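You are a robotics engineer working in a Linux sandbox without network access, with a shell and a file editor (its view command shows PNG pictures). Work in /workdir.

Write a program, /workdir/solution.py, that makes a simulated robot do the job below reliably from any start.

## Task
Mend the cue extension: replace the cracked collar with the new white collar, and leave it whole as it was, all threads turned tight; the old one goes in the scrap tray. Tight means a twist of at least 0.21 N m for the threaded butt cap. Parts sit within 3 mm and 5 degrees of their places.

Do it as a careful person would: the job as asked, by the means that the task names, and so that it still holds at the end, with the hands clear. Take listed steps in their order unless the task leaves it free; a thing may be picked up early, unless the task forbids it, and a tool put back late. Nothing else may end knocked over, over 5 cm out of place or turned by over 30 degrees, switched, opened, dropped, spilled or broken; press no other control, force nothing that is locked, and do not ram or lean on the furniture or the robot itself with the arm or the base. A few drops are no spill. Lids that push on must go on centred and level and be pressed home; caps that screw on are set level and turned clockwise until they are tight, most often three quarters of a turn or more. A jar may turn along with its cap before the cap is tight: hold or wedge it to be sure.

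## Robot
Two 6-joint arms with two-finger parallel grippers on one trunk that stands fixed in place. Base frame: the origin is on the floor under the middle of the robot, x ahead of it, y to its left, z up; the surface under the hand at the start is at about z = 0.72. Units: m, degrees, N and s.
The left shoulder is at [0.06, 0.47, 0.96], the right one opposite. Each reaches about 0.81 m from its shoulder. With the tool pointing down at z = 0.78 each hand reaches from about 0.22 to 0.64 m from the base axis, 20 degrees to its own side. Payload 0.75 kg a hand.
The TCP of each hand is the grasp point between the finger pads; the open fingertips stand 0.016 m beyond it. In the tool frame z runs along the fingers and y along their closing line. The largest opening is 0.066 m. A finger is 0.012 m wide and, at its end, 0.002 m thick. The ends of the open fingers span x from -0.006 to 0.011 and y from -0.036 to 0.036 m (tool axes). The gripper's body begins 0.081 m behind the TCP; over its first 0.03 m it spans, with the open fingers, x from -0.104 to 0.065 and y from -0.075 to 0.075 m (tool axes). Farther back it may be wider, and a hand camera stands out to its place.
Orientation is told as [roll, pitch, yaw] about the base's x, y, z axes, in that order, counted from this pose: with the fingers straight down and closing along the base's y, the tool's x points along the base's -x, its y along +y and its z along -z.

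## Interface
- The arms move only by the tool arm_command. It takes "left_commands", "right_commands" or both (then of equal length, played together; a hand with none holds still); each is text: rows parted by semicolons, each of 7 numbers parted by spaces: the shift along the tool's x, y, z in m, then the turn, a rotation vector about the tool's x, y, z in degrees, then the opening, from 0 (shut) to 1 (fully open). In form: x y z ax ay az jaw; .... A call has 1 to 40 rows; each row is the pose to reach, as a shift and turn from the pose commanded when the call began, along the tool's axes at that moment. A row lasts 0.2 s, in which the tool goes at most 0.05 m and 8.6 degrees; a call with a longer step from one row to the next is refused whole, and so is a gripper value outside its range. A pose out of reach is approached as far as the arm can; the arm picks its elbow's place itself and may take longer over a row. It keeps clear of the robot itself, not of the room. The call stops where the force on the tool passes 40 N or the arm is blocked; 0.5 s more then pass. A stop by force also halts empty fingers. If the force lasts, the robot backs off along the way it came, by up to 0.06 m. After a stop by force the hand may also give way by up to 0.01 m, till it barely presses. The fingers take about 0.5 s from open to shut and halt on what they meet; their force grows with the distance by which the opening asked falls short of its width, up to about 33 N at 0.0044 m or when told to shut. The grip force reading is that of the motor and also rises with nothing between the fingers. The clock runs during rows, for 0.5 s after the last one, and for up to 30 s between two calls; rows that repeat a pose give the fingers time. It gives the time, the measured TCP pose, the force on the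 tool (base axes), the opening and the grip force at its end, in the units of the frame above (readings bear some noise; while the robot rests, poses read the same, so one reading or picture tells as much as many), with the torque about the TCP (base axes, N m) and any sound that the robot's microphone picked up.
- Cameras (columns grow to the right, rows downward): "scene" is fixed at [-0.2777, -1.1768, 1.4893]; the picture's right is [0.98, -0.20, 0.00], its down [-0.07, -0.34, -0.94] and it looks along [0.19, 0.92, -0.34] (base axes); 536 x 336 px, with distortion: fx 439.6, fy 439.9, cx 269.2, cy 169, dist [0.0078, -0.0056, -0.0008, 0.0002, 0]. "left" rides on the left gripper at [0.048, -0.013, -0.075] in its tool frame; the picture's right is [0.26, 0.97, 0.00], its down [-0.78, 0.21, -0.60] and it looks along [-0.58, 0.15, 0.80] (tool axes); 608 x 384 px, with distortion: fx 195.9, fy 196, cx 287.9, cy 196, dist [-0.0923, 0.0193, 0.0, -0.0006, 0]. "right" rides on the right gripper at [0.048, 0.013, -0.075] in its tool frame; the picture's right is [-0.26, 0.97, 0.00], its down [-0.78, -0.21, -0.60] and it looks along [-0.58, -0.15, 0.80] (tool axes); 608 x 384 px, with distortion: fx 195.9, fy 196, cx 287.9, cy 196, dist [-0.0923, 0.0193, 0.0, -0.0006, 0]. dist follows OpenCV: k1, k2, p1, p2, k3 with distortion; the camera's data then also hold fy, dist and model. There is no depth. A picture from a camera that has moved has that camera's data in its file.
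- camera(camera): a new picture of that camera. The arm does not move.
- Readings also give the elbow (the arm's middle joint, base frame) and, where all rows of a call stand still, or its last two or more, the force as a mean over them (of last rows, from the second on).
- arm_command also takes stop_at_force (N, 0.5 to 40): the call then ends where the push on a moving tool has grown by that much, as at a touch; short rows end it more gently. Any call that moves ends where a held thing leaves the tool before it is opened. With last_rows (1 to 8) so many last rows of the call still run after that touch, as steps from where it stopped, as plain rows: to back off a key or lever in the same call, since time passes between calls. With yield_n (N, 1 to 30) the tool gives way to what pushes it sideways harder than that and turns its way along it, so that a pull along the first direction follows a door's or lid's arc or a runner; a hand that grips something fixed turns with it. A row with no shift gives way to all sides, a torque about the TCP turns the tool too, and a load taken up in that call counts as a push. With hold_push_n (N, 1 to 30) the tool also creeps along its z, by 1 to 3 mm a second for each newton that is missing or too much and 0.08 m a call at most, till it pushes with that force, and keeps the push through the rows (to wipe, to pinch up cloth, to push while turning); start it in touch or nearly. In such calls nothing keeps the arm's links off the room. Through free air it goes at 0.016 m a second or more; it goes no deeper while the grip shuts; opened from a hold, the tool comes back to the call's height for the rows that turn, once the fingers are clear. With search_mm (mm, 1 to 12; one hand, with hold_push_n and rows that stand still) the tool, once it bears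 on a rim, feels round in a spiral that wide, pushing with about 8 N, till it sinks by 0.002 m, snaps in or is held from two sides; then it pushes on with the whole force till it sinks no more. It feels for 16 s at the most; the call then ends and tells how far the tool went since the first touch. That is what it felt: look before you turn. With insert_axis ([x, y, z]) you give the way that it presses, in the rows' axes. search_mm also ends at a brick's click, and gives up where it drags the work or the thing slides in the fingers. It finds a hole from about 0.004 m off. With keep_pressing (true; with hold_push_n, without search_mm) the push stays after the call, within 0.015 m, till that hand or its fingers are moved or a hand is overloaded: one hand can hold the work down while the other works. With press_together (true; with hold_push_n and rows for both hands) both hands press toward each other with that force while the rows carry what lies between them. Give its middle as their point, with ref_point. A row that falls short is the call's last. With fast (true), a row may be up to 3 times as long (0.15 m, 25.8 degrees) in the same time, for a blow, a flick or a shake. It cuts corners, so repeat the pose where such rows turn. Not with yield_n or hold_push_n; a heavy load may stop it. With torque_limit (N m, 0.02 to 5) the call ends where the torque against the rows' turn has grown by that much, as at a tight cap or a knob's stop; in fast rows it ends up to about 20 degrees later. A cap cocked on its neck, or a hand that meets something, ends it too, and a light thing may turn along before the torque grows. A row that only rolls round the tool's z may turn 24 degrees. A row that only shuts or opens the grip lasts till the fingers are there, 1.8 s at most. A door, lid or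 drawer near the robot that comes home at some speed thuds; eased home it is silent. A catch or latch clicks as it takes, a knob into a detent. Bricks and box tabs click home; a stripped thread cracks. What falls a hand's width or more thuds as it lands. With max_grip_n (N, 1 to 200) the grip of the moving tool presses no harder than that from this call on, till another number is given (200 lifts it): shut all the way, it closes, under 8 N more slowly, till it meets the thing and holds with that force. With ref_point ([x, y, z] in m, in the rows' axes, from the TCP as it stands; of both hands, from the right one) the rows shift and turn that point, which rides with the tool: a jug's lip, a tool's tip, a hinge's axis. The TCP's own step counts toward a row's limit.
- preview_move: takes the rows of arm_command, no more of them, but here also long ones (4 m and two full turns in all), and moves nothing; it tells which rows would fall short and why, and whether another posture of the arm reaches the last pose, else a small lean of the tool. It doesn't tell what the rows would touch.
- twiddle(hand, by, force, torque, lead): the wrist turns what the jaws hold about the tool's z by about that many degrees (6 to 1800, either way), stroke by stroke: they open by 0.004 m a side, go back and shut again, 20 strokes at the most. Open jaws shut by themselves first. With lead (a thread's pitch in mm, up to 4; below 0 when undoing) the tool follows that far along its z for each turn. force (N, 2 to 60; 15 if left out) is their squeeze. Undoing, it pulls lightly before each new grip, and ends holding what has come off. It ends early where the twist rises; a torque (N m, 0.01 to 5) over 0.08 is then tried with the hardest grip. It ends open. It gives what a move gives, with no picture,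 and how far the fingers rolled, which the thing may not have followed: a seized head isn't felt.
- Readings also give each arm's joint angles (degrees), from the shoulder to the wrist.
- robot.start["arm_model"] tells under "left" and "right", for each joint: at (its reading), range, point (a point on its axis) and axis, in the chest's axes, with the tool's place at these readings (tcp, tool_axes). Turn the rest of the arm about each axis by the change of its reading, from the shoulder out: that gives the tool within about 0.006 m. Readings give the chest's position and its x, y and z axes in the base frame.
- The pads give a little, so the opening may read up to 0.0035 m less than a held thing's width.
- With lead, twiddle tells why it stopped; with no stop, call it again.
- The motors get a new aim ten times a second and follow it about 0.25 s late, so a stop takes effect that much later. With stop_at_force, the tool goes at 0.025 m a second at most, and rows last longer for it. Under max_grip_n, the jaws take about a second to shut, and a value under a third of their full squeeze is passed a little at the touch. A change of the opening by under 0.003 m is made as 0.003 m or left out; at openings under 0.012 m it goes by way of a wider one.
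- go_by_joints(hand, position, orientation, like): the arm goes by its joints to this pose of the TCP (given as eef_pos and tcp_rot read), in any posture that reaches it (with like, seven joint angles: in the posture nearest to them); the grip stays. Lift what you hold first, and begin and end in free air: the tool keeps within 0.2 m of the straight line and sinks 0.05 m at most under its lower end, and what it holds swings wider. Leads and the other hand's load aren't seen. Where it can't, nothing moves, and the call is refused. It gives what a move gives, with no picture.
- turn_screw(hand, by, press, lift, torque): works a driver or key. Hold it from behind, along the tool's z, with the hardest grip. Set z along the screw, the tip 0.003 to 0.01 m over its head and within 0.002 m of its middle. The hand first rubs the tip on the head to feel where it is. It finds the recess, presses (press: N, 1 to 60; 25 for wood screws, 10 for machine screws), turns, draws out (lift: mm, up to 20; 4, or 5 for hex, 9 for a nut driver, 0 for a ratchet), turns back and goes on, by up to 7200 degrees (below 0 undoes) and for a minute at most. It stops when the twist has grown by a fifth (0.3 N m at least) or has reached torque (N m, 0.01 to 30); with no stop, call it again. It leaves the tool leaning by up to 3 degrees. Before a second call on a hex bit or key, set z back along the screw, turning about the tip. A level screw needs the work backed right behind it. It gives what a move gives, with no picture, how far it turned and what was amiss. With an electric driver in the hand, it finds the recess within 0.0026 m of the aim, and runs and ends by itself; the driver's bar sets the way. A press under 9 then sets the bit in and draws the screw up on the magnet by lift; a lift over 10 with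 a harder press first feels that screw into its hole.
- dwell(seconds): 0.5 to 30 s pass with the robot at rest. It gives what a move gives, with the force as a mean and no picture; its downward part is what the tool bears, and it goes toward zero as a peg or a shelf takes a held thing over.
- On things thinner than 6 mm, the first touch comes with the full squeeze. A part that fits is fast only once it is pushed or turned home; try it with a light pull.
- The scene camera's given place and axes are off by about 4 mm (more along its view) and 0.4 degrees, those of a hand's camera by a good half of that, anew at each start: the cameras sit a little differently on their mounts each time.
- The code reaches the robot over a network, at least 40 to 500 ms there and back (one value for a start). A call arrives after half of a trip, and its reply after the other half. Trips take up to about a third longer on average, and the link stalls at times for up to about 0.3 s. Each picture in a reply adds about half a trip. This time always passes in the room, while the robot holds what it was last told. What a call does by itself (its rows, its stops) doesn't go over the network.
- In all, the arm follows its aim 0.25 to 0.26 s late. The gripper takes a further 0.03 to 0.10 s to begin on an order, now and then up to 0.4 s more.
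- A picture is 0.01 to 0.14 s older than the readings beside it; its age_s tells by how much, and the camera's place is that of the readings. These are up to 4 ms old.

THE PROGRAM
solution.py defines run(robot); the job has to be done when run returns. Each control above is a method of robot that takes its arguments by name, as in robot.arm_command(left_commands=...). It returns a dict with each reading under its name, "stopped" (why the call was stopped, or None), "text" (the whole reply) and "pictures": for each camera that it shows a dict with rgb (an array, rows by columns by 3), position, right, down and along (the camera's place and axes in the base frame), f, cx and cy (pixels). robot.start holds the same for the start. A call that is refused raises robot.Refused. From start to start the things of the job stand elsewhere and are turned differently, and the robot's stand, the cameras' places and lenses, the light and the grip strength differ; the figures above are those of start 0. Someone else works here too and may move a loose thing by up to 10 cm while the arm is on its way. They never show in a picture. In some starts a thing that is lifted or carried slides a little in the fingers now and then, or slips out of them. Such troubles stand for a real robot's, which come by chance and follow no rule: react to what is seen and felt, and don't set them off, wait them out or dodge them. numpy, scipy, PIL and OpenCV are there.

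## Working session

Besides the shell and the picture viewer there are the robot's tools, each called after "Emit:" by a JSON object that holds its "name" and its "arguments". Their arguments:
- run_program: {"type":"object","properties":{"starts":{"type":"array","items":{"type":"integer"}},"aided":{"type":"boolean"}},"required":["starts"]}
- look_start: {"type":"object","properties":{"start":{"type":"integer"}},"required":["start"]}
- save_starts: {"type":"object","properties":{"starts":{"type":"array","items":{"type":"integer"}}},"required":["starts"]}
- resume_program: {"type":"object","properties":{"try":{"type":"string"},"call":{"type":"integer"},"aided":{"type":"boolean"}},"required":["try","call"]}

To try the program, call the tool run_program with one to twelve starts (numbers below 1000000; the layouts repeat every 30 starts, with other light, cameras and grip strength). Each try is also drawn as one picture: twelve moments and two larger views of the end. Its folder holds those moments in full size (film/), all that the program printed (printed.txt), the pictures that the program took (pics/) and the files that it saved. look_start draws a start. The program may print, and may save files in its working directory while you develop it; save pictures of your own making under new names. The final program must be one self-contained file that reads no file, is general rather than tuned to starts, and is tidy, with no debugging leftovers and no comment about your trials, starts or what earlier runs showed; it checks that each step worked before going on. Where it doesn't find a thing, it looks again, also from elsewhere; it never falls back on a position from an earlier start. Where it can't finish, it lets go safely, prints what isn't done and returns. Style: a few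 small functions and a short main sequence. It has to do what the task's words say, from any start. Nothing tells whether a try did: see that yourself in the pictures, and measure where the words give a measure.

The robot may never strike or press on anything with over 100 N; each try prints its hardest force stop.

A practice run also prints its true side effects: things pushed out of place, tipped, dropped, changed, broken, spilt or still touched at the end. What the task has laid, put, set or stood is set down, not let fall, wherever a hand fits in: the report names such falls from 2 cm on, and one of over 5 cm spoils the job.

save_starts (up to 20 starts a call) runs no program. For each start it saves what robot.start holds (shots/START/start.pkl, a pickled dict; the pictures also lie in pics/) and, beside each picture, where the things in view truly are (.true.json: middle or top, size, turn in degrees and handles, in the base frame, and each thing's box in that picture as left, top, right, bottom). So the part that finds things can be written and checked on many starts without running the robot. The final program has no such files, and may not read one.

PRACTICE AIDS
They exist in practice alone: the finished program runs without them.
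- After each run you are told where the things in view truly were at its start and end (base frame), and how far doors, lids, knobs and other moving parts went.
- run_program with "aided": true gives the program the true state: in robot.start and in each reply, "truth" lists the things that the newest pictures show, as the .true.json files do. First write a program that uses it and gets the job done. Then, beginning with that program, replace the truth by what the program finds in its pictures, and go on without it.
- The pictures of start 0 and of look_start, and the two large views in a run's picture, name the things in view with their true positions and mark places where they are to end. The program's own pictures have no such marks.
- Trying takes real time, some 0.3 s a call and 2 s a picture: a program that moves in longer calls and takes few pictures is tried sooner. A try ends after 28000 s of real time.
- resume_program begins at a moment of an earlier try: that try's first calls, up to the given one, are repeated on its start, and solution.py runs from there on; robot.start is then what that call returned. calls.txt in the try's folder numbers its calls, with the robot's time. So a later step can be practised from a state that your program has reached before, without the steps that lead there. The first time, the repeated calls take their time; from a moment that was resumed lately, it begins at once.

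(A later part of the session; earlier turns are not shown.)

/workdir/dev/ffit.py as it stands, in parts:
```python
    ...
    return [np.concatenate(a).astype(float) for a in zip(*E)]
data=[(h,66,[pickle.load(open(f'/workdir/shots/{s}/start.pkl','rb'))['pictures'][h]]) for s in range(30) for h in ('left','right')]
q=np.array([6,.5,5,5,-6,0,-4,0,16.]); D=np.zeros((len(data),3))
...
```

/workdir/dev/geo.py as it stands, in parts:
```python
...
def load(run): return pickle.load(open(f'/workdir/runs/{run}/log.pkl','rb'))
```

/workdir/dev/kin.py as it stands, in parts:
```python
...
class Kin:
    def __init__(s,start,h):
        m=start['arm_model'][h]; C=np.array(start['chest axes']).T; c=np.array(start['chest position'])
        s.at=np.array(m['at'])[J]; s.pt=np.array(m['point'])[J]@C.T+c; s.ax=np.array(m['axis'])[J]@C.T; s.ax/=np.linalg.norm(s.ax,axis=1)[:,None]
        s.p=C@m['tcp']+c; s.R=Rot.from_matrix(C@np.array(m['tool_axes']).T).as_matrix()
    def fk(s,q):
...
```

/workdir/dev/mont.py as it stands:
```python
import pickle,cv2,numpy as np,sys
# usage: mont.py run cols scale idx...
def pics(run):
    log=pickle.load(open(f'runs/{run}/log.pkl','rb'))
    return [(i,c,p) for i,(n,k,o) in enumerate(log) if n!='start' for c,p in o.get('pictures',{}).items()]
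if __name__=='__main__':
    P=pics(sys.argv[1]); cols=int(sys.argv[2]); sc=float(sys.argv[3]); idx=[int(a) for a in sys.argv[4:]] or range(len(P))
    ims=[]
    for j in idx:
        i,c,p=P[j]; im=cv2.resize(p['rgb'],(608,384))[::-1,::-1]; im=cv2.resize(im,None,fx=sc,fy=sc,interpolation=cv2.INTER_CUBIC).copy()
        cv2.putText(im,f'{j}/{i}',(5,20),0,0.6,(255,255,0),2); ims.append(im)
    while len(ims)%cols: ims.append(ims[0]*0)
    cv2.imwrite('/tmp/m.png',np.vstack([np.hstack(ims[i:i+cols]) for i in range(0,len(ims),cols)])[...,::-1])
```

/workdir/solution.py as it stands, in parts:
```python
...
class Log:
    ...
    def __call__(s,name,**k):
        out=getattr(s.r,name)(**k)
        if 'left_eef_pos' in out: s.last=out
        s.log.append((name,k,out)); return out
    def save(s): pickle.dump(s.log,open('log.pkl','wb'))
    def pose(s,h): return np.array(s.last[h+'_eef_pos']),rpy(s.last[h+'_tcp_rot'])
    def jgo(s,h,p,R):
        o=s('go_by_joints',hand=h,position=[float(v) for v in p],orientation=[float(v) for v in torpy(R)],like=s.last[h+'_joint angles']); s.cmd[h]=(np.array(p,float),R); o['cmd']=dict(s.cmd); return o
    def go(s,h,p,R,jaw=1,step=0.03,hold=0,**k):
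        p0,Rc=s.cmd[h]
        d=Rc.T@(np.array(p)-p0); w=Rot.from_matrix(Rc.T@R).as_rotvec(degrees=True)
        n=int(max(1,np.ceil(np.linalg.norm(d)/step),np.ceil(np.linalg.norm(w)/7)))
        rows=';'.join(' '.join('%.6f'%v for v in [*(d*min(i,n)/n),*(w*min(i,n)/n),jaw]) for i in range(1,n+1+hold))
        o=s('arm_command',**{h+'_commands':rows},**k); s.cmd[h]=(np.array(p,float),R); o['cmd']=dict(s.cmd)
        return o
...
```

```bash
cd /workdir; cat > dev/core1.py <<'E'
import cv2
import numpy as np
from scipy.ndimage import gaussian_filter1d, map_coordinates
from scipy.spatial.transform import Rotation

UP = np.array([0.0, 0.0, 1.0])
DOWN_AXES = np.diag([-1.0, 1.0, -1.0])
JOINTS = [0, 1, 3, 4, 5, 6]
BLUE, GREEN, RED, BRASS, BLACK, WHITE = range(6)
RING = 0.0158

def turn(v): return Rotation.from_rotvec(v).as_matrix()
def turn_of(R): return Rotation.from_matrix(R).as_rotvec()
def unit(v): return v / np.linalg.norm(v, axis=-1, keepdims=True)
def hand_axes(yaw, lean=0.0):
    return turn(UP * np.radians(yaw)) @ turn([0, -np.radians(lean), 0]) @ DOWN_AXES

class View:
    def __init__(self, picture, R, eye):
        self.pic, self.R, self.eye = picture, R, eye
        rgb = picture["rgb"].astype("f4")
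        px = rgb[:150].reshape(-1, 3); m = px.mean(1)
        self.img = rgb / np.median(px[(m > 100) & (np.ptp(px, axis=1) < 0.3 * m)], 0)
        h, s, v = cv2.split(cv2.cvtColor(self.img, cv2.COLOR_RGB2HSV))
        self.kinds = np.stack([(h>190)&(h<250)&(s>.22)&(v>.15),(h>100)&(h<170)&(s>.35)&(v>.12),((h<16)|(h>320))&(s>.3)&(v>.2),(h>28)&(h<60)&(s>.5)&(v>.25),(v<.33),(v>1.1)&(s<.2)],-1).astype('f4')
    def project(self, X):
        p = self.pic; Y = (X - self.eye) @ self.R
        x, y = Y[..., 0] / Y[..., 2], Y[..., 1] / Y[..., 2]
        k1, k2, p1, p2, k3 = p["dist"]; r2 = x * x + y * y
        g = 1 + r2 * (k1 + r2 * (k2 + r2 * k3))
        return np.stack([p["f"] * (x * g + 2 * p1 * x * y + p2 * (r2 + 2 * x * x)) + p["cx"],
                         p["fy"] * (y * g + p1 * (r2 + 2 * y * y) + 2 * p2 * x * y) + p["cy"]], -1)
    def edges(self, u, n, kind, reach):
        s = np.arange(-reach - 2, reach + 2.01, 0.5); r = np.arange(len(u)); prof = 0
        for k in (-0.7, 0.7, 0):
            P = (u[:, None] + s[None, :, None] * n[:, None] + k * (n[:, ::-1] * [-1, 1])[:, None]).astype("f4")
            prof = prof + cv2.remap(self.img, P[..., 0], P[..., 1], cv2.INTER_CUBIC) / 3
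        c = map_coordinates(self.kinds, [P[..., 1], P[..., 0], np.broadcast_to(kind[:, None], P.shape[:2])], order=1)
        g = np.linalg.norm(gaussian_filter1d(prof, 1.0, axis=1, order=1), axis=2) * 2
        mid = g[:, 4:-4]
        score = mid * np.clip(c[:, 1:-7] - c[:, 7:-1], 0, 1) * (mid >= g[:, 3:-5]) * (mid >= g[:, 5:-3])
        i = score.argmax(1) + 4; a, b, c = g[r, i - 1], g[r, i], g[r, i + 1]
        return s[i] + 0.25 * (a - c) / np.minimum(a - 2 * b + c, -1e-6), np.clip(score.max(1) / 0.08, 0, 1) ** 2

def outline(view, model, R, p):
    X, T, N, kind = model((view.eye - p) @ R)
    X = X @ R.T + p; u = view.project(X)
    D = np.stack([(view.project(X + 1e-5 * e) - u) / 1e-5 for e in np.eye(3)], -1)
    t = unit(np.einsum("nij,nj->ni", D, T @ R.T)); n = t[:, ::-1] * [-1, 1]
    G = np.einsum("ni,nij->nj", n, D); sign = np.sign((G * (N @ R.T)).sum(1))[:, None]
    ok = (u[:, 0] > 3) & (u[:, 0] < view.img.shape[1] - 4) & (u[:, 1] > 3) & (u[:, 1] < view.img.shape[0] - 4)
    return X[ok], u[ok], (n * sign)[ok], (G * sign)[ok], kind[ok]

def fit(view, model, R, p, shift, tilt, reaches=(8, 8, 6, 4, 3, 2, 2, 2)):
    prior = np.diag(1 / np.r_[np.ones(3) * shift, np.radians(np.ones(3) * tilt)] ** 2); moved = np.zeros(6)
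    for reach in reaches:
        X, u, n, G, kind = outline(view, model, R, p)
        if len(X) < 6: return R, p, 0.0
        m, w = view.edges(u, n, kind, reach); good = (w > .1) & (np.abs(m) < 1)
        w = w / (1 + (4 * m / reach) ** 2) / (0.2 * reach) ** 2
        J = np.hstack([G, np.cross(X - p, G)])
        step = np.linalg.solve(J.T @ (w[:, None] * J) + prior, J.T @ (w * m) - prior @ moved)
        moved += step; p = p + step[:3]; R = turn(step[3:]) @ R
    return R, p, good.mean()

def gather(parts):
    X, T, N, seen, kind = [np.concatenate(a) for a in zip(*[(X, X * 0 + T, X * 0 + N, np.broadcast_to(s, len(X)), np.full(len(X), k)) for X, T, N, s, k in parts])]
    return X[seen], T[seen], N[seen], kind[seen]
def circle(eye, centre, r, kind, which, n=24):
    a = np.arange(n) * 2 * np.pi / n; u = np.stack([np.cos(a), np.sin(a), 0 * a], 1)
    front = u @ (eye - centre) > r + 0.003
    N, seen = {"out": (u, True), "in": (-u, True), "far": (u, ~front), "foot": (-UP, front)}[which]
    return [(centre + r * u, np.cross(UP, u), N, seen, kind)]
def flanks(eye, r, z0, z1, kind, n=4):
    d = np.hypot(*eye[:2]); out = []
    for s in (-1, 1):
        b = np.arctan2(eye[1], eye[0]) + s * np.arccos(min(r / d, 1)); u = np.array([np.cos(b), np.sin(b), 0])
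        out.append((r * u + np.outer(z0 + np.linspace(.25, .75, n) * (z1 - z0), UP), UP, u, d > 1.3 * r, kind))
    return out
def behind_box(X, eye, lo, hi):
    a, b = (np.array(lo) - X) / (eye - X), (np.array(hi) - X) / (eye - X)
    return np.maximum(a, b).min(1) > np.maximum(np.minimum(a, b).max(1), 0.008)
def behind_column(X, eye, r, top):
    d = eye - X; t = np.clip(-(X * d)[:, :2].sum(1) / (d[:, :2] ** 2).sum(1), 0, (top - X[:, 2]) / d[:, 2])
    return np.linalg.norm((X + t[:, None] * d)[:, :2], axis=1) < r
STACK = [(.073, .101, RED, RING), (.101, .115, BRASS, RING), (.115, .125, BLUE, RING), (.125, .145, GREEN, .0156)]
def vise(top):
    def model(eye):
        half = np.array([0.03987, 0.0599, 0]); parts = []
        for a, b in ((0, 1), (1, 0)):
            for s in (-1, 1):
                out, along = s * np.eye(3)[b], np.eye(3)[a]; facing = eye @ out > half[b]
                X = out * half[b] + np.outer(np.linspace(-.84, .84, 14) * half[a], along) + UP * (0.0005 if facing else 0.00825)
                parts.append((X, along, out + (-UP if facing else UP), True, BLUE))
                parts += circle(eye, np.array([0.0299 * s, 0.0499 * (2 * a - 1), 0.0116]), 0.00345, BLUE, "in", 8)
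        parts = [(X, T, N, ~(behind_box(X, eye, [-.024, -.04, 0], [.024, .04, .042]) | behind_column(X, eye, .018, top)), k) for X, T, N, s, k in parts]
        for z0, z1, kind, r in STACK:
            if z1 < top + .001: parts += flanks(eye, r, z0, z1, kind) + circle(eye, UP * z0, r, kind, "foot")
        if top > .16: parts += circle(eye, UP * .159, .0136, BLACK, "far")
        return gather(parts)
    return model
def fingers(width):
    def model(eye):
        f = np.linspace(.1, 1, 8)[:, None]; parts = []
        A, dA = np.array([8.63, 2.66, 16]) / 1e3, np.array([4.08, 8.47, -20]) / 1e3
        B, dB = np.array([-.9, -.15, 16]) / 1e3, np.array([-7.33, 2.05, -20]) / 1e3
        for m in (np.array([1, 1, 1]), np.array([1, -1, 1])):
            for X, T, N in [(A + f * dA, dA, [1, 0, 0]), (B + f * dB, dB, [-1, -1, 0]), (B + np.outer(np.linspace(.2, .8, 4), [A[0] - B[0], 0, 0]), [1, 0, 0], [0, -1, 1])]:
                parts.append(((X + [0, width / 2, 0]) * m, T * m, N * m, True, BLACK))
        return gather(parts)
    return model

class Arm:
    def __init__(self, robot, side):
        self.robot, self.side = robot, side; start = robot.start
        m = start["arm_model"][side]; C = np.array(start["chest axes"]).T; c = np.array(start["chest position"])
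        self.q0 = np.radians(m["at"])[JOINTS]; self.points = np.array(m["point"])[JOINTS] @ C.T + c
        self.axes = unit(np.array(m["axis"])[JOINTS] @ C.T)
        self.tool = C @ m["tcp"] + c, turn(turn_of(C @ np.array(m["tool_axes"]).T))
        self.read(start); self.aim = self.q.copy(); self.slack = np.zeros(6); self.jaw = 1.0
        self.play = np.radians([.22, .95, .65, .3, .45, .35])
        pic = start["pictures"][side]; R = np.array([pic["right"], pic["down"], pic["along"]]).T
        s = 1 if side == "left" else -1
        self.lens_R = turn(turn_of(np.array([[.256*s,.9667,0],[-.7757,.2054*s,-.5967],[-.5768,.1527*s,.8024]]).T))
        self.lens_given = np.array([.0477, -.0127 * s, -.0752]); self.lens = np.array([.048, -.0127 * s, -.0752])
        self.fix_R, self.fix_p = np.eye(3), np.zeros(3)
    def fk(self, q):
        R, t, A, P = np.eye(3), np.zeros(3), [], []
        for a, p, r in zip(self.axes, self.points, turn(self.axes * (q - self.q0)[:, None])):
            A.append(R @ a); P.append(R @ p + t); t = t + R @ (p - r @ p); R = R @ r
        p = R @ self.tool[0] + t
        return p, R @ self.tool[1], np.vstack([np.cross(A, p - np.array(P)).T, np.transpose(A)])
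    def ik(self, p, R, q):
        for _ in range(30):
            p0, R0, J = self.fk(q); e = np.r_[p - p0, turn_of(R @ R0.T)]
            if np.abs(e).max() < 1e-6: break
            q = q + np.clip(np.linalg.solve(J.T @ J + 1e-6 * np.eye(6), J.T @ e), -.3, .3)
        return q
    def read(self, reply):
        s = self.side; self.reply = reply
        self.p = np.array(reply[s + "_eef_pos"]); self.R = Rotation.from_euler("xyz", reply[s + "_tcp_rot"], degrees=True).as_matrix() @ DOWN_AXES
        self.q = self.ik(self.p, self.R, np.radians(reply[s + "_joint angles"])[JOINTS]); self.width = reply[s + "_gripper_width"]
        self.force = np.array(reply[s + "_ft_force"])
    def pose(self): return self.p + self.fix_p, self.fix_R @ self.R
    def look(self):
        pic = self.robot.camera(camera=self.side)["pictures"][self.side]
        R = turn(turn_of(np.array([pic["right"], pic["down"], pic["along"]]).T))
        self.R = R @ self.lens_R.T; self.p = pic["position"] - self.R @ self.lens_given; self.q = self.ik(self.p, self.R, self.q)
        p, R = self.pose()
        return View(pic, R @ self.lens_R, p + R @ self.lens)
    def find_lens(self):
        view = self.look(); p, R = self.pose()
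        _, p1, share = fit(view, fingers(self.width), R, p, .004, .001, (12, 12, 8, 6, 4, 3, 2, 2))
        self.lens = self.lens - R.T @ (p1 - p); print('lens', self.lens * 1e3, share)
    def sight(self, Rv, pv, top):
        view = self.look(); R1, p1, share = fit(view, vise(top), Rv, pv, .01, 3)
        dR = Rv @ R1.T; p, R = self.pose()
        self.fix_R = dR @ self.fix_R; self.fix_p = pv + dR @ (p - p1) - self.p
        print('  sight %.2f' % share, np.degrees(turn_of(self.fix_R)), self.fix_p * 1e3, 'at', (self.pose()[0] - pv) * 1e3)
        return view
    def send(self, rows, **options):
        text = ";".join(" ".join("%.6f" % v for v in row) for row in rows)
        self.read(self.robot.arm_command(**{self.side + "_commands": text}, **options))
    def move(self, p, R, jaw=None, step=.03, hold=1, **options):
        self.jaw = self.jaw if jaw is None else jaw
        before = self.q; want = self.ik(p - self.fix_p, self.fix_R.T @ R, self.q); dq = want - before
        slack = np.where(np.abs(dq) > np.radians(.04), np.sign(dq) * self.play, self.slack)
        aim = self.aim + dq + slack - self.slack
        (p0, R0, _), (p1, R1, _) = self.fk(self.aim), self.fk(aim)
        d, w = R0.T @ (p1 - p0), np.degrees(turn_of(R0.T @ R1))
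        n = int(np.ceil(max(np.linalg.norm(d) / step, np.linalg.norm(w) / 7, 1)))
        self.send([[*(d * min(i / n, 1)), *(w * min(i / n, 1)), self.jaw] for i in range(1, n + 1 + hold)], **options)
        went = self.q - before
        self.slack = np.clip(self.slack + aim - self.aim - went, -self.play, self.play)
        self.slack = np.where(np.abs(went) > np.radians(.15), np.sign(went) * self.play, self.slack)
        self.aim = aim
        print('  move', np.degrees(dq), 'err', np.degrees(self.q - want), (self.pose()[0] - p) * 1e3, self.force, self.reply['stopped'])
    def settle(self, p, R, tol=.0007, **options):
        for _ in range(5):
            self.move(p, R, **options)
            if np.linalg.norm(self.pose()[0] - p) < tol: break
    def grip(self, jaw, **options):
        self.jaw = jaw; self.send([[0] * 6 + [jaw]] * 2, **options); print('  grip', self.width, self.reply[self.side + '_gripper_force'], self.force)
E
cat > dev/wrap.py <<'E'

import pickle
np.set_printoptions(precision=2,suppress=True,linewidth=200)
class Logged:
    def __init__(s,robot):
        s.r=robot; s.start=robot.start; s.log=[('start',{},robot.start)]; s.Refused=robot.Refused
    def __getattr__(s,name):
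        def call(**k):
            out=getattr(s.r,name)(**k); s.log.append((name,k,out)); return out
        return call
_run=run
def run(robot):
    L=Logged(robot)
    try: _run(L)
    finally: pickle.dump(L.log,open('log.pkl','wb'))
E
cat > dev/exp1.py <<'E'

def truth(robot,names):
    for n,k,o in robot.log[::-1]:
        if o.get('truth'):
            print('   #%d'%(len(robot.log)-1),[(t['name'],t['centre'],t['tilt'],t['yaw']) for t in o['truth'] if any(w in t['name'] for w in names)]); return
def run(robot):
    a=Arm(robot,'left'); b=Arm(robot,'right'); pv=np.array([.415,.06,.72]); Rv=np.eye(3)
    b.move(np.array([.28,-.3,1.05]),hand_axes(0))
    yaw=-49; V=hand_axes(yaw); Ln=hand_axes(yaw,30)
    a.move(pv+[-.03,.04,.25],V); a.find_lens()
    a.settle(pv+UP*.2,V); a.sight(Rv,pv,.165); a.sight(Rv,pv,.165)
    a.settle(pv+UP*.2,V); a.sight(Rv,pv,.165)
    a.settle(pv+UP*.166,V); a.sight(Rv,pv,.165)
    a.grip(0); a.sight(Rv,pv,.165)
    for z in (.172,.18,.2,.22):
        a.move(pv+UP*z,V,step=.01); a.sight(Rv,pv,.145); truth(robot,['bump'])
    spot=np.array([.27,.1,.72])
    a.move(spot+UP*.22,V); a.settle(spot+UP*.04,V); a.look(); truth(robot,['bump'])
    a.move(spot+UP*.008,V,step=.005,stop_at_force=4); print(a.reply['text']); a.look(); truth(robot,['bump'])
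    a.grip(1); a.move(spot+UP*.08,V); a.look(); truth(robot,['bump']); a.move(spot+UP*.22,V)
    a.move(pv+UP*.2+[-.03,.03,0],Ln);a.sight(Rv,pv,.145)
    a.settle(pv+UP*.19,V); a.sight(Rv,pv,.145)
    a.settle(pv+UP*.144,V); a.sight(Rv,pv,.145); a.settle(pv+UP*.144,V)
    for k in range(3):
        a.read(robot.twiddle(hand='left',by=-360,force=30,lead=-1.5)); print(a.reply['text']); a.sight(Rv,pv,.125); truth(robot,['cap'])
        if a.reply['left_gripper_force']>5: break
E
cat dev/core1.py dev/exp1.py dev/wrap.py > solution.py
```

```text
(no output)
```

Emit:
{"name": "run_program", "arguments": {"starts": [26], "aided": true}}

```text
start 26: the program ran to its end; ended at 163 s after 70 calls; force stops 0; side effects: none; picture: runs/005_start26/film.png
truly, at the start (base frame, m): white collar middle [0.372, 0.143, 0.729], turned 125.0 degrees; silver trim ring middle [0.415, 0.06, 0.788], turned -90.0 degrees; red wooden sleeve middle [0.415, 0.06, 0.807], turned -90.0 degrees; brass balance weight middle [0.415, 0.06, 0.828], turned -90.0 degrees; blue inlay ring middle [0.415, 0.06, 0.84], turned -90.0 degrees; threaded butt cap middle [0.415, 0.06, 0.855], turned -90.0 degrees; push-on bumper middle [0.415, 0.06, 0.876], turned -90.0 degrees; cracked collar middle [0.415, 0.06, 0.774], turned -90.0 degrees; scrap tray top [0.455, -0.1, 0.724], turned -90.0 degrees; orange scrap tray middle [0.455, -0.1, 0.732], turned -90.0 degrees; red tape gun middle [0.364, 0.465, 0.749], turned 0.0 degrees; cue extension leaflet middle [0.645, 0.052, 0.853], turned -90.0 degrees
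truly, at the end (base frame, m): white collar middle [0.372, 0.143, 0.729], turned 125.0 degrees; silver trim ring middle [0.415, 0.06, 0.788], turned -90.0 degrees; red wooden sleeve middle [0.415, 0.06, 0.807], turned -90.0 degrees; brass balance weight middle [0.415, 0.06, 0.828], turned -90.0 degrees; blue inlay ring middle [0.415, 0.06, 0.84], turned -90.0 degrees; threaded butt cap middle [0.415, 0.06, 0.856], turned 177.0 degrees; push-on bumper middle [0.283, 0.079, 0.729], turned -91.0 degrees; cracked collar middle [0.415, 0.06, 0.774], turned -90.0 degrees; scrap tray top [0.455, -0.1, 0.724], turned -90.0 degrees; orange scrap tray middle [0.455, -0.1, 0.732], turned -90.0 degrees; cue extension leaflet middle [0.645, 0.052, 0.853], turned -90.0 degrees; red tape gun middle [0.364, 0.465, 0.749], turned 0.0 degrees
 -0.3, 0.0]
right_mean force: [0.21, 0.07, -0.02]
right_wrist_torque: [0.03, -0.03, -0.01]
right_gripper_width: 0.0659
right_gripper_force: 0.0
right_joint angles: [37.5, -16.6, 0.0, 109.4, 0.5, 86.2, 37.6]
right_elbow: [0.0369, -0.488, 1.2639]
chest position: [-0.0, -0.0001, 0.9601]
chest axes: [[1.0, 0.0, 0.0], [0.0, 1.0, 0.0], [0.0, 0.0, 1.0]]
fingers rolled: -269.0
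strokes: 5
  sight 0.59 [-1.52 -1.14 -0.42] [-1.53 -4.4  -0.53] at [ -0.28   1.25 149.91]
   #66 [('threaded butt cap', [0.415, 0.06, 0.856], 0, 178.0)]
t: 160.6
left_eef_pos: [0.4179, 0.064, 0.8996]
left_tcp_rot: [-1.6, 2.8, -80.5]
left_ft_force: [-4.2, 3.5, -1.2]
left_wrist_torque: [-0.08, -0.2, -0.03]
left_gripper_width: 0.0659
left_gripper_force: 0.1
left_joint angles: [48.7, 44.9, 0.0, 51.0, -0.1, 87.3, -31.8]
left_elbow: [0.228, 0.279, 1.13]
right_eef_pos: [0.2764, -0.3014, 1.0501]
right_tcp_rot: [1.0, -0.5, -0.2]
right_ft_force: [0.0, -0.1, 0.2]
right_wrist_torque: [0.0, 0.01, 0.0]
right_gripper_width: 0.0659
right_gripper_force: 0.1
right_joint angles: [37.5, -16.6, 0.0, 109.4, 0.5, 86.2, 37.6]
right_elbow: [0.0369, -0.488, 1.2639]
chest position: [-0.0, -0.0001, 0.9601]
chest axes: [[1.0, 0.0, 0.0], [0.0, 1.0, 0.0], [0.0, 0.0, 1.0]]
stopped: the force on the tool changed by as much as was asked; the commanded pose is now the measured one
fingers rolled: 0.0
strokes: 0
  sight 0.65 [-1.13 -1.71 -0.45] [-1.44 -6.96 -1.8 ] at [  1.14  -3.14 178.1 ]
   #68 [('threaded butt cap', [0.415, 0.06, 0.856], 0, 177.0)]
t: 163.1
left_eef_pos: [0.4175, 0.0642, 0.8959]
left_tcp_rot: [-1.6, 2.7, -80.5]
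left_ft_force: [7.1, -8.6, 0.1]
left_mean force: [7.46, -8.7, -0.25]
left_wrist_torque: [0.12, 0.07, -0.03]
left_gripper_width: 0.0
left_gripper_force: 25.8
left_joint angles: [48.6, 44.9, 0.0, 51.9, -0.1, 86.4, -31.8]
left_elbow: [0.2279, 0.2788, 1.131]
right_eef_pos: [0.2764, -0.3014, 1.0501]
right_tcp_rot: [1.0, -0.5, -0.2]
right_ft_force: [-0.5, 0.3, 0.2]
right_mean force: [0.18, 0.04, 0.1]
right_wrist_torque: [-0.01, 0.0, 0.02]
right_gripper_width: 0.0659
right_gripper_force: 0.1
right_joint angles: [37.5, -16.7, 0.0, 109.4, 0.5, 86.2, 37.6]
right_elbow: [0.0369, -0.488, 1.2639]
chest position: [-0.0, -0.0001, 0.9601]
chest axes: [[1.0, 0.0, 0.0], [0.0, 1.0, 0.0], [0.0, 0.0, 1.0]]
fingers rolled: 0.0
strokes: 0
stopped: the jaws are shut, and hold nothing
  sight 0.66 [-0.96 -1.82 -0.4 ] [-1.65 -7.3  -2.14] at [  0.68  -3.28 173.92]
   #70 [('threaded butt cap', [0.415, 0.06, 0.856], 0, 177.0)]
```

```bash
cd /workdir; grep -v -E '^(right_|chest|left_elbow|left_joint)' runs/005_start26/printed.txt | cut -c1-170 | head -112; python3 dev/mont.py 005_start26 4 0.8 4 5 8 9 10 11 12 13 15 16 17 18
```

```text
  move [-14.89 -34.29  39.11   0.1   -5.61 -14.69] err [-0.01 -0.87  0.69  0.34 -0.85  0.07] [-1.5  0.3  0.6] [5.2 4.7 0.7] None
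  move [  7.85  19.94 -17.42   0.1   -3.28 -40.95] err [ 0.03  0.58 -0.32  0.2  -0.25  0.01] [ 0.8 -2.3 -3.3] [-8.3  9.4 -1.7] None
lens [ 50.79 -11.05 -75.29] 1.0
  move [  0.33  12.96 -13.58  -0.14   0.71   0.34] err [-0.04  0.13 -0.37 -0.4   0.94 -0.11] [0.1 2.6 0.7] [-10.3  12.4  -1.8] None
  move [ 0.04 -0.13  0.37  0.4  -0.94  0.11] err [ 0.01 -0.07  0.64  0.3  -0.58  0.38] [-1.2 -0.4 -2.7] [ 11.5 -11.7   0. ] None
  move [-0.01  0.07 -0.64 -0.3   0.58 -0.38] err [ 0.02  0.27 -1.06 -0.3   0.99 -0.46] [1.  0.2 3. ] [-9.9 11.7 -2.4] None
  move [-0.02 -0.27  1.06  0.3  -0.99  0.46] err [ 0.01 -0.11  0.93  0.4  -0.92  0.47] [-1.4 -0.7 -3.8] [ 13.2 -15.1   0.3] None
  move [-0.01  0.11 -0.93 -0.4   0.92 -0.47] err [ 0.03  0.31 -1.08 -0.4   0.87 -0.34] [1.5 0.  2.7] [-10.   11.4  -2.2] None
  sight 0.71 [-1.07 -1.39 -0.37] [ 0.02 -6.2  -1.35] at [  0.91  -6.25 201.66]
  sight 0.71 [-1.08 -1.4  -0.36] [ 0.03 -6.23 -1.35] at [  0.93  -6.28 201.66]
  move [-0.64  0.26 -0.13  0.75  1.63  0.11] err [-0.2   0.41 -0.66  0.27  0.41  0.24] [ 1.23 -0.03 -0.45] [-10.9  12.   -2. ] None
  move [ 0.2  -0.41  0.66 -0.27 -0.41 -0.24] err [ 0.2  -0.4   1.18 -0.25 -1.02 -0.55] [-1.27 -0.03 -2.45] [ 12.5 -15.2   0. ] None
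  move [-0.2   0.4  -1.18  0.25  1.02  0.55] err [-0.17 -0.06 -0.41  0.47  0.54  0.25] [-0.17  0.17  2.75] [-8.5  8.7 -1.4] None
  move [ 0.17  0.06  0.41 -0.47 -0.54 -0.25] err [ 0.08  0.29  0.74 -0.55 -0.66 -0.35] [ 0.33  1.37 -6.55] [-7.6  9.5 -1.8] None
  move [-0.08 -0.29 -0.74  0.55  0.66  0.35] err [-0.15  0.27 -1.97  0.38  1.46  0.59] [ 1.53 -1.63  7.75] [ 5.5 -6.6 -3.3] None
  sight 0.69 [-1.1  -1.46 -0.44] [-0.32 -6.3  -1.39] at [  1.01  -1.6  207.69]
  move [ 0.1   1.1   6.   -0.34 -6.75 -0.6 ] err [ 0.34 -0.61  1.97 -0.29 -1.55 -0.35] [-3.32  0.5  -4.39] [ 1.2 -1.1  3.8] None
  move [-0.34  0.61 -1.97  0.29  1.55  0.35] err [-0.17  0.29 -1.23  0.43  1.05  0.25] [ 0.98 -0.9   3.61] [-8.4  9.2 -0.8] None
  move [ 0.17 -0.29  1.23 -0.43 -1.05 -0.25] err [ 0.2  -0.19  0.93 -0.49 -0.83 -0.06] [-0.82  0.6  -2.99] [ 13.3 -13.8  -0.9] None
  move [-0.2   0.19 -0.93  0.49  0.83  0.06] err [-0.1   0.46 -1.43  0.23  1.27  0.25] [ 0.88 -0.8   3.01] [-9.  11.1 -0.1] None
  move [ 0.1  -0.46  1.43 -0.23 -1.27 -0.25] err [ 0.05 -0.22  1.06 -0.29 -0.93 -0.14] [-0.42  1.2  -3.39] [ 13.3 -14.1  -1.8] None
  sight 0.71 [-1.2  -1.47 -0.39] [-0.54 -5.95 -0.63] at [ -0.89   1.19 163.64]
  grip 0.0266 33.1 [ 11.1 -13.4   0.6]
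  sight 0.69 [-1.26 -1.51 -0.4 ] [-0.76 -5.87 -0.34] at [ -1.04   1.31 163.66]
  move [-0.07  0.39 -2.33  0.22  2.31  0.5 ] err [-0.15  0.91 -0.07  0.29  0.22 -0.17] [-0.76  1.43 -8.14] [-11.9  12.3  -5.5] None
  sight 0.70 [-1.27 -1.51 -0.47] [-0.64 -5.7  -1.02] at [ -0.84   1.18 163.7 ]
   #26 [('push-on bumper', [0.415, 0.06, 0.877], 0, -89.0)]
  move [ 0.12 -1.2  -0.96 -0.27  1.17  0.21] err [-0.02 -0.66 -0.79 -0.09  0.49  0.73] [ 1.76 -1.3  10.28] [ 2.5 -2.8 -4.8] None
  sight 0.67 [-1.19 -1.43 -0.42] [-0.5  -5.58 -1.39] at [  1.41  -1.45 190.14]
   #28 [('push-on bumper', [0.418, 0.057, 0.904], 2, -89.0)]
  move [-0.04  0.12 -2.08  0.14  2.92 -0.79] err [-0.13  0.21 -0.26  0.19  0.12 -0.45] [ 0.7   0.02 -0.59] [-11.6  12.2  -2.1] None
  sight 0.65 [-1.14 -1.47 -0.38] [-0.35 -6.1  -1.81] at [  0.35  -0.52 199.4 ]
   #30 [('push-on bumper', [0.416, 0.058, 0.913], 1, -90.0)]
  move [ 0.02 -0.44 -3.13 -0.09  3.56  0.29] err [-0.2  -0.21  0.15  0.06  0.03  0.23] [0.85 1.5  1.19] [ 0.6 -2.4 -5.1] None
  sight 0.67 [-1.01 -1.42 -0.36] [-0.4  -6.21 -2.84] at [  0.67   1.28 220.63]
   #32 [('push-on bumper', [0.416, 0.06, 0.936], 1, -89.0)]
  move [ 11.24 -25.53  42.47   0.41 -17.03  10.55] err [ 0.39 -0.48  0.74 -0.18 -0.62  0.18] [-2.7   0.09 -0.14] [  5.9 -10.9  -0.1] None
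  move [ -0.39  18.24   9.69   0.43 -27.55  -0.68] err [-0.45  0.36 -0.03 -0.24 -0.08 -0.34] [ 3.    2.59 -2.54] [ 0.8 -1.6  3.7] None
  move [ 0.45 -0.36  0.03  0.24  0.08  0.34] err [-0.1   0.07 -0.1   0.42  1.09 -0.04] [-2.    2.69 -0.04] [ 1.2 -2.9 -7.5] None
  move [ 0.1  -0.07  0.1  -0.42 -1.09  0.04] err [ 0.06 -0.27 -0.03 -0.37 -0.56  0.26] [ 2.   -2.41  2.06] [ 4.2 -5.1 -5. ] None
  move [-0.06  0.27  0.03  0.37  0.56 -0.26] err [ 0.02  0.34  0.09  0.22  0.46 -0.28] [-2.4   2.59 -2.74] [-2.2  3.6  2.9] None
  move [-0.02 -0.34 -0.09 -0.22 -0.46  0.28] err [-0.01 -0.37 -0.67 -0.28 -0.54  0.23] [ 4.7  -6.51  5.16] [ 0.8 -2.4 -5.8] None
   #39 [('push-on bumper', [0.274, 0.091, 0.76], 3, -90.0)]
  move [-0.05  4.85  0.31  0.4  -3.55 -0.38] err [-0.04 -4.76 -0.43 -0.31  2.68  0.27] [ 6.5  -9.31 36.96] [ 1.8 -3.   0.2] stopped in row 3 (left hand): the force on the
t: 37.4
left_eef_pos: [0.2769, 0.0969, 0.7678]
left_tcp_rot: [-0.7, -0.8, -48.6]
left_ft_force: [1.8, -3.0, 0.2]
left_wrist_torque: [0.0, 0.08, 0.05]
left_gripper_width: 0.0266
left_gripper_force: 33.3
left joints allow a turn about the tool's z of: [180.0, -160.0]
stopped in row 3 (left hand): the force on the tool changed by as much as was asked; the commanded pose now lies on the row's line, as far along as the tool got
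   #41 [('push-on bumper', [0.276, 0.088, 0.761], 4, -90.0)]
  grip 0.0656 0.1 [ 0.  -1.4 -0.4]
  move [ 0.04 -4.77  0.12  0.15  7.15  0.08] err [ 0.04 -0.55 -0.01 -0.06  0.78  0.73] [-0.7   0.89  4.16] [ 1.2 -2.1 -6.3] None
   #44 [('push-on bumper', [0.283, 0.079, 0.729], 0, -91.0)]
  move [ -0.09 -12.02  -9.92  -0.09  21.84  -0.41] err [ 0.08  1.3  -2.59  0.1   0.27 -0.9 ] [  5.1  -10.51   3.16] [ 0.9 -0.6 -5.2] None
  move [-10.84  -2.52  13.45  -0.43 -39.8   -9.82] err [ 0.06 -0.86  1.49  0.21 -0.83  0.07] [-4.    3.19 -0.64] [ 7.8 -8.7 -1.8] None
  sight 0.75 [-0.84 -1.46 -0.41] [-1.43 -5.75  4.08] at [-34.97  33.74 206.61]
  move [ -0.5   28.73 -49.6   -0.16  51.04  -0.22] err [-0.14  2.53 -3.68  0.53  1.87 -0.56] [ 3.57 -4.75 -4.92] [-9.9 11.9 -1.1] None
  move [ 0.14 -2.53  3.69 -0.53 -1.87  0.56] err [ 0.25 -0.45  1.3  -0.54 -1.05  0.4 ] [-1.23  0.65 -2.52] [ 13.5 -14.2   0.5] None
  move [-0.25  0.45 -1.3   0.54  1.05 -0.4 ] err [-0.07  0.18 -0.75  0.15  0.77  0.02] [ 0.27 -0.05  2.18] [-10.1  11.7  -2.5] None
  move [ 0.07 -0.18  0.75 -0.15 -0.77 -0.02] err [ 0.06 -0.52  1.45 -0.35 -1.23 -0.01] [-0.33  1.35 -2.62] [ 13.3 -15.   -0.3] None
  move [-0.06  0.52 -1.45  0.35  1.23  0.01] err [ 0.07  0.25 -0.95  0.35  0.8  -0.15] [-0.83 -1.85  2.58] [-10.2  12.4  -2. ] None
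  sight 0.67 [-1.28 -1.47 -0.44] [-0.63 -5.88 -1.01] at [ -0.17  -1.89 187.69]
  move [ 0.09  1.88  4.99 -0.63 -6.56  0.36] err [-0.13 -0.51  1.49 -0.17 -0.81 -0.13] [-0.83  3.72 -2.71] [ 1.1 -1.   3.4] None
  move [ 0.13  0.51 -1.49  0.17  0.81  0.13] err [-0.1   0.16 -0.87  0.45  0.67  0.19] [ 0.47 -1.48  2.89] [-10.2  12.    0.1] None
  move [ 0.1  -0.16  0.87 -0.45 -0.67 -0.19] err [ 0.04  0.17  0.21 -0.48 -0.2  -0.09] [ 0.57  1.22 -2.61] [ 12.6 -12.4  -2.6] None
  move [-0.04 -0.17 -0.21  0.48  0.2   0.09] err [ 0.03  0.11 -1.02  0.23  0.78 -0.14] [ 0.37 -2.08  4.19] [ 1.4 -2.4 -6. ] None
  move [-0.03 -0.11  1.02 -0.23 -0.78  0.14] err [ 0.01 -0.34  1.31 -0.17 -1.11  0.11] [-0.83  1.62 -3.51] [ 12.3 -15.8  -1.8] None
  sight 0.73 [-1.2  -1.41 -0.49] [-0.9  -5.82 -0.85] at [ -1.05   1.45 140.83]
  move [-0.07  0.33 -1.23  0.24  0.99 -0.09] err [-0.04 -0.08 -0.35  0.44  0.3  -0.21] [-0.4  -1.32  2.55] [-8.   8.5 -0.3] None
  move [ 0.04  0.08  0.35 -0.44 -0.3   0.21] err [-0.05  0.26  0.34 -0.36 -0.13  0.34] [ 0.2   2.28 -4.15] [-4.2  4.4  1.8] None
  move [ 0.05 -0.26 -0.34  0.36  0.13 -0.34] err [-0.01 -0.04 -0.84  0.23  0.55 -0.43] [ 0.8  -2.02  4.65] [ 2.8 -3.1 -5.3] None
  move [ 0.01  0.04  0.84 -0.23 -0.55  0.43] err [ 0.03 -0.19  0.57 -0.16 -0.52  0.18] [-0.2   0.58 -1.15] [ 7.2 -8.2 -2.9] None
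  move [-0.03  0.19 -0.57  0.16  0.52 -0.18] err [ 0.07 -0.12 -0.32  0.04  0.41 -0.02] [-0.4  -0.72  2.75] [-9.7 11.3  0.3] None
t: 126.5
left_eef_pos: [0.4166, 0.0658, 0.8703]
left_tcp_rot: [1.6, -2.1, 100.7]
left_ft_force: [7.1, -7.1, 0.8]
left_mean force: [6.65, -7.3, 1.33]
left_wrist_torque: [0.22, 0.1, 0.01]
left_gripper_width: 0.0658
left_gripper_force: 0.0
fingers rolled: -269.0
strokes: 5
  sight 0.59 [-1.52 -1.14 -0.42] [-1.53 -4.4  -0.53] at [ -0.28   1.25 149.91]
   #66 [('threaded butt cap', [0.415, 0.06, 0.856], 0, 178.0)]
t: 160.6
left_eef_pos: [0.4179, 0.064, 0.8996]
left_tcp_rot: [-1.6, 2.8, -80.5]
left_ft_force: [-4.2, 3.5, -1.2]
left_wrist_torque: [-0.08, -0.2, -0.03]
left_gripper_width: 0.0659
left_gripper_force: 0.1
stopped: the force on the tool changed by as much as was asked; the commanded pose is now the measured one
fingers rolled: 0.0
strokes: 0
  sight 0.65 [-1.13 -1.71 -0.45] [-1.44 -6.96 -1.8 ] at [  1.14  -3.14 178.1 ]
   #68 [('threaded butt cap', [0.415, 0.06, 0.856], 0, 177.0)]
t: 163.1
left_eef_pos: [0.4175, 0.0642, 0.8959]
left_tcp_rot: [-1.6, 2.7, -80.5]
left_ft_force: [7.1, -8.6, 0.1]
left_mean force: [7.46, -8.7, -0.25]
left_wrist_torque: [0.12, 0.07, -0.03]
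left_gripper_width: 0.0
left_gripper_force: 25.8
fingers rolled: 0.0
strokes: 0
stopped: the jaws are shut, and hold nothing
```

View /tmp/m.png

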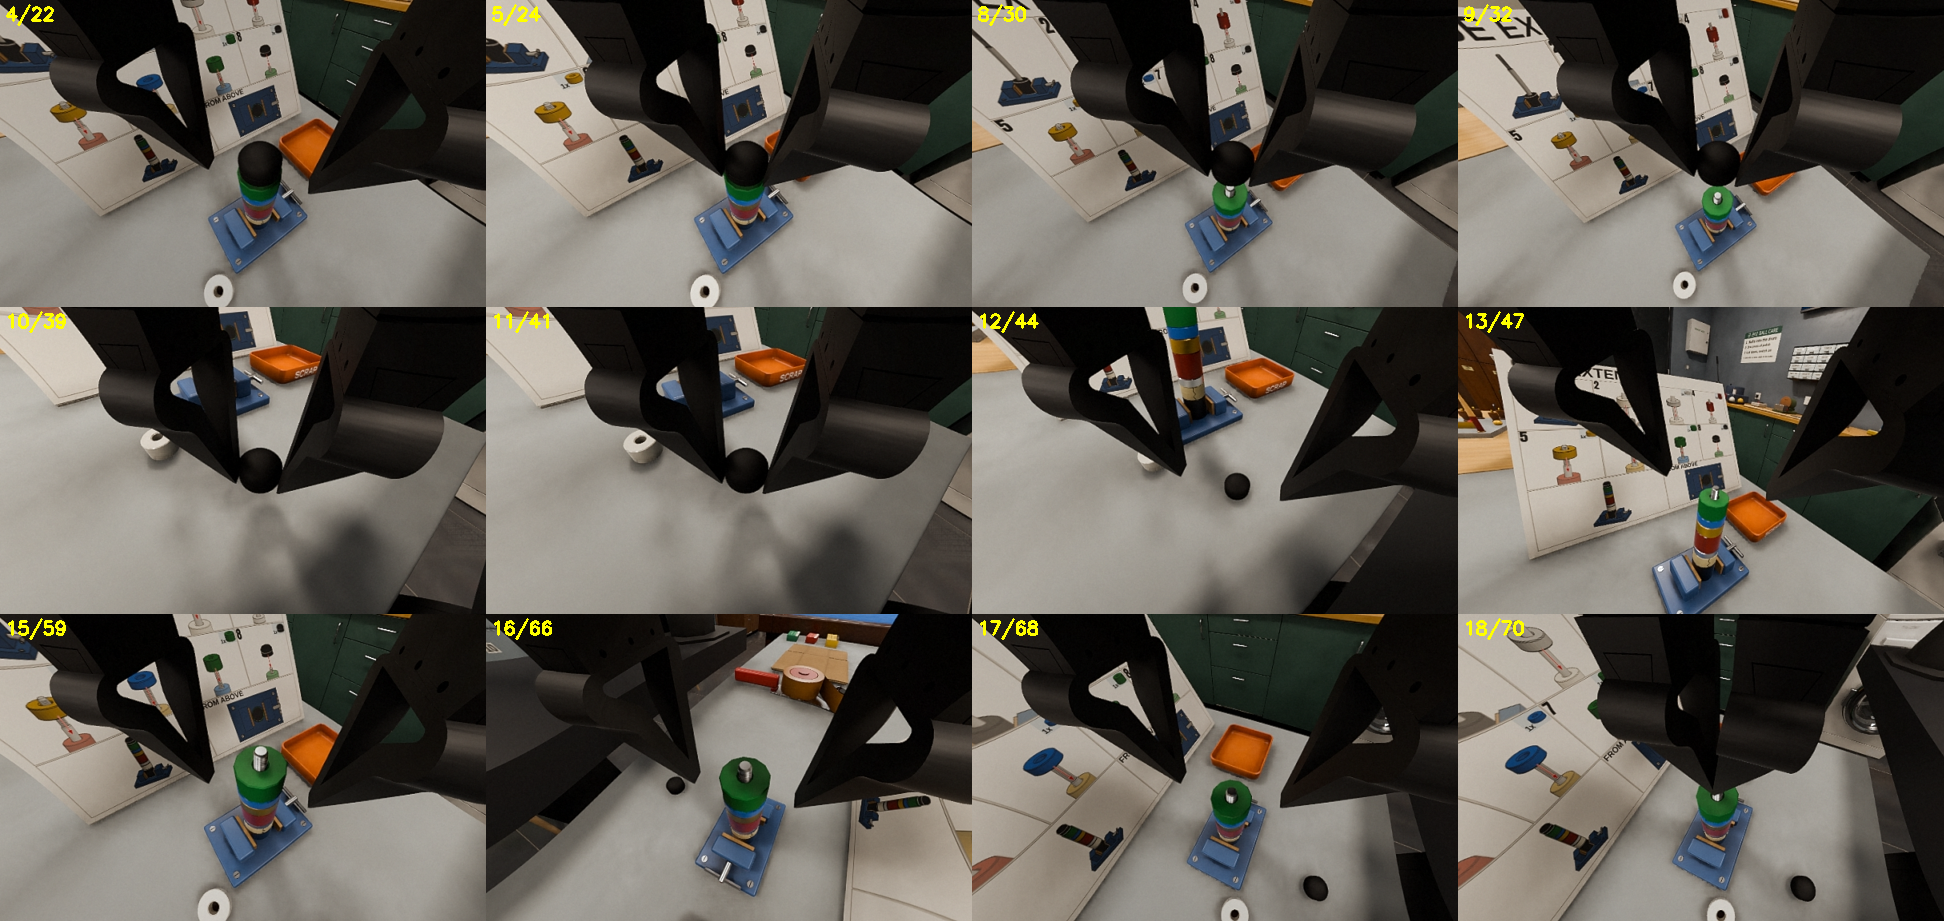

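```bash
cd /workdir; cat > dev/exp2.py <<'E'

def run(robot):
    a=Arm(robot,'left'); b=Arm(robot,'right'); rng=np.random.default_rng(1); rec=[]
    b.move(np.array([.28,-.3,1.05]),hand_axes(0))
    for p,R in [([.415,.06,.93],hand_axes(-49)),([.415,.06,.93],hand_axes(-49,30)),([.3,.13,.8],hand_axes(-55,30))]:
        a.play=np.zeros(6); a.move(np.array(p),R); out=[]
        steps=[np.ones(6)*s*.2 for s in [1]*12+[-1]*16+[1]*12]+[rng.normal(size=6)*.7 for _ in range(30)]
        for d in steps:
            aim=a.aim+np.radians(d*[1,-1,1,1,-1,1])
            (p0,R0,_),(p1,R1,_)=a.fk(a.aim),a.fk(aim)
            a.send([[*(R0.T@(p1-p0)),*np.degrees(turn_of(R0.T@R1)),1]]*2); a.aim=aim
            out.append([np.degrees(aim),np.degrees(a.q),np.r_[a.force,a.reply['left_wrist_torque']]])
        rec.append(np.array(out))
    pickle.dump(rec,open('rec.pkl','wb'))
E
cat dev/core1.py dev/exp2.py dev/wrap.py | sed "s/^        print('  move'.*//" > solution.py
```

```text
(no output)
```

Emit:
{"name": "run_program", "arguments": {"starts": [26,5]}}

```text
start 26: the program ran to its end; ended at 214 s after 214 calls; force stops 0; side effects: none; picture: runs/006_start26/film.png
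truly, at the start (base frame, m): white collar middle [0.372, 0.143, 0.729], turned 125.0 degrees; silver trim ring middle [0.415, 0.06, 0.788], turned -90.0 degrees; red wooden sleeve middle [0.415, 0.06, 0.807], turned -90.0 degrees; brass balance weight middle [0.415, 0.06, 0.828], turned -90.0 degrees; blue inlay ring middle [0.415, 0.06, 0.84], turned -90.0 degrees; threaded butt cap middle [0.415, 0.06, 0.855], turned -90.0 degrees; push-on bumper middle [0.415, 0.06, 0.876], turned -90.0 degrees; cracked collar middle [0.415, 0.06, 0.774], turned -90.0 degrees; scrap tray top [0.455, -0.1, 0.724], turned -90.0 degrees; orange scrap tray middle [0.455, -0.1, 0.732], turned -90.0 degrees; red tape gun middle [0.364, 0.465, 0.749], turned 0.0 degrees; cue extension leaflet middle [0.645, 0.052, 0.853], turned -90.0 degrees
truly, at the end (base frame, m): white collar middle [0.372, 0.143, 0.729], turned 125.0 degrees; silver trim ring middle [0.415, 0.06, 0.788], turned -90.0 degrees; red wooden sleeve middle [0.415, 0.06, 0.807], turned -90.0 degrees; brass balance weight middle [0.415, 0.06, 0.828], turned -90.0 degrees; blue inlay ring middle [0.415, 0.06, 0.84], turned -90.0 degrees; threaded butt cap middle [0.415, 0.06, 0.855], turned -90.0 degrees; push-on bumper middle [0.415, 0.06, 0.876], turned -90.0 degrees; cracked collar middle [0.415, 0.06, 0.774], turned -90.0 degrees; scrap tray top [0.455, -0.1, 0.724], turned -90.0 degrees; orange scrap tray middle [0.455, -0.1, 0.732], turned -90.0 degrees; cue extension leaflet middle [0.645, 0.052, 0.853], turned -90.0 degrees; red tape gun middle [0.364, 0.465, 0.749], turned 0.0 degrees

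start 5: the program ran to its end; ended at 295 s after 214 calls; force stops 0; side effects: none; picture: runs/006_start5/film.png
truly, at the start (base frame, m): white collar middle [0.409, 0.183, 0.729], turned -56.0 degrees; silver trim ring middle [0.415, 0.06, 0.788], turned -90.0 degrees; red wooden sleeve middle [0.415, 0.06, 0.807], turned -90.0 degrees; brass balance weight middle [0.415, 0.06, 0.828], turned -90.0 degrees; threaded butt cap middle [0.415, 0.06, 0.855], turned -90.0 degrees; push-on bumper middle [0.415, 0.06, 0.876], turned -90.0 degrees; cracked collar middle [0.415, 0.06, 0.774], turned -90.0 degrees; scrap tray top [0.455, -0.1, 0.724], turned -90.0 degrees; orange scrap tray middle [0.455, -0.1, 0.732], turned -90.0 degrees; red tape gun middle [0.364, 0.465, 0.749], turned 0.0 degrees
truly, at the end (base frame, m): white collar middle [0.409, 0.183, 0.729], turned -56.0 degrees; silver trim ring middle [0.415, 0.06, 0.788], turned -90.0 degrees; red wooden sleeve middle [0.415, 0.06, 0.807], turned -90.0 degrees; brass balance weight middle [0.415, 0.06, 0.828], turned -90.0 degrees; blue inlay ring middle [0.415, 0.06, 0.84], turned -90.0 degrees; threaded butt cap middle [0.415, 0.06, 0.855], turned -90.0 degrees; push-on bumper middle [0.415, 0.06, 0.876], turned -90.0 degrees; cracked collar middle [0.415, 0.06, 0.774], turned -90.0 degrees; scrap tray top [0.455, -0.1, 0.724], turned -90.0 degrees; orange scrap tray middle [0.455, -0.1, 0.732], turned -90.0 degrees; cue extension leaflet middle [0.709, 0.188, 0.853], turned -81.0 degrees; red tape gun middle [0.364, 0.465, 0.749], turned 0.0 degrees
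```

```bash
cd /workdir; python3 -c "import matplotlib" ; ls runs; cat > /tmp/a.py <<'E'
import pickle,numpy as np,cv2,glob
W=260
im=np.full((W*6,W*6,3),255,'u1'); row=0
for f in sorted(glob.glob('runs/*/rec.pkl')):
    for r in pickle.load(open(f,'rb')):
        for j in range(6):
            x=r[:,0,j]-r[:40,0,j].mean(); y=r[:,0,j]-r[:,1,j]; y=y-y[:40].mean()
            P=np.stack([j*W+W/2+x*60,row*W+W/2-y*120],1)
            for g in (-.5,0,.5): cv2.line(im,(j*W,int(row*W+W/2-g*120)),(j*W+W-10,int(row*W+W/2-g*120)),(200,200,200))
            cv2.polylines(im,[P[:40].astype(np.int32)],False,(255,0,0),1,cv2.LINE_AA)
            for k,a in enumerate(P[:40]): cv2.circle(im,tuple(a.astype(int).tolist()),2,(255,0,0),-1)
            dq=np.diff(r[:,1,j],prepend=0)
            for k in range(40,70): cv2.circle(im,(int(j*W+W/2+dq[k]*60),int(P[k,1])),2,(0,0,255),-1)
        row+=1
cv2.imwrite('/tmp/m.png',im)
E
python3 /tmp/a.py
```

```text
003_start26
004_start26
005_start26
006_start26
006_start5Traceback (most recent call last):
  File "<string>", line 1, in <module>
    import matplotlib
ModuleNotFoundError: No module named 'matplotlib'
```

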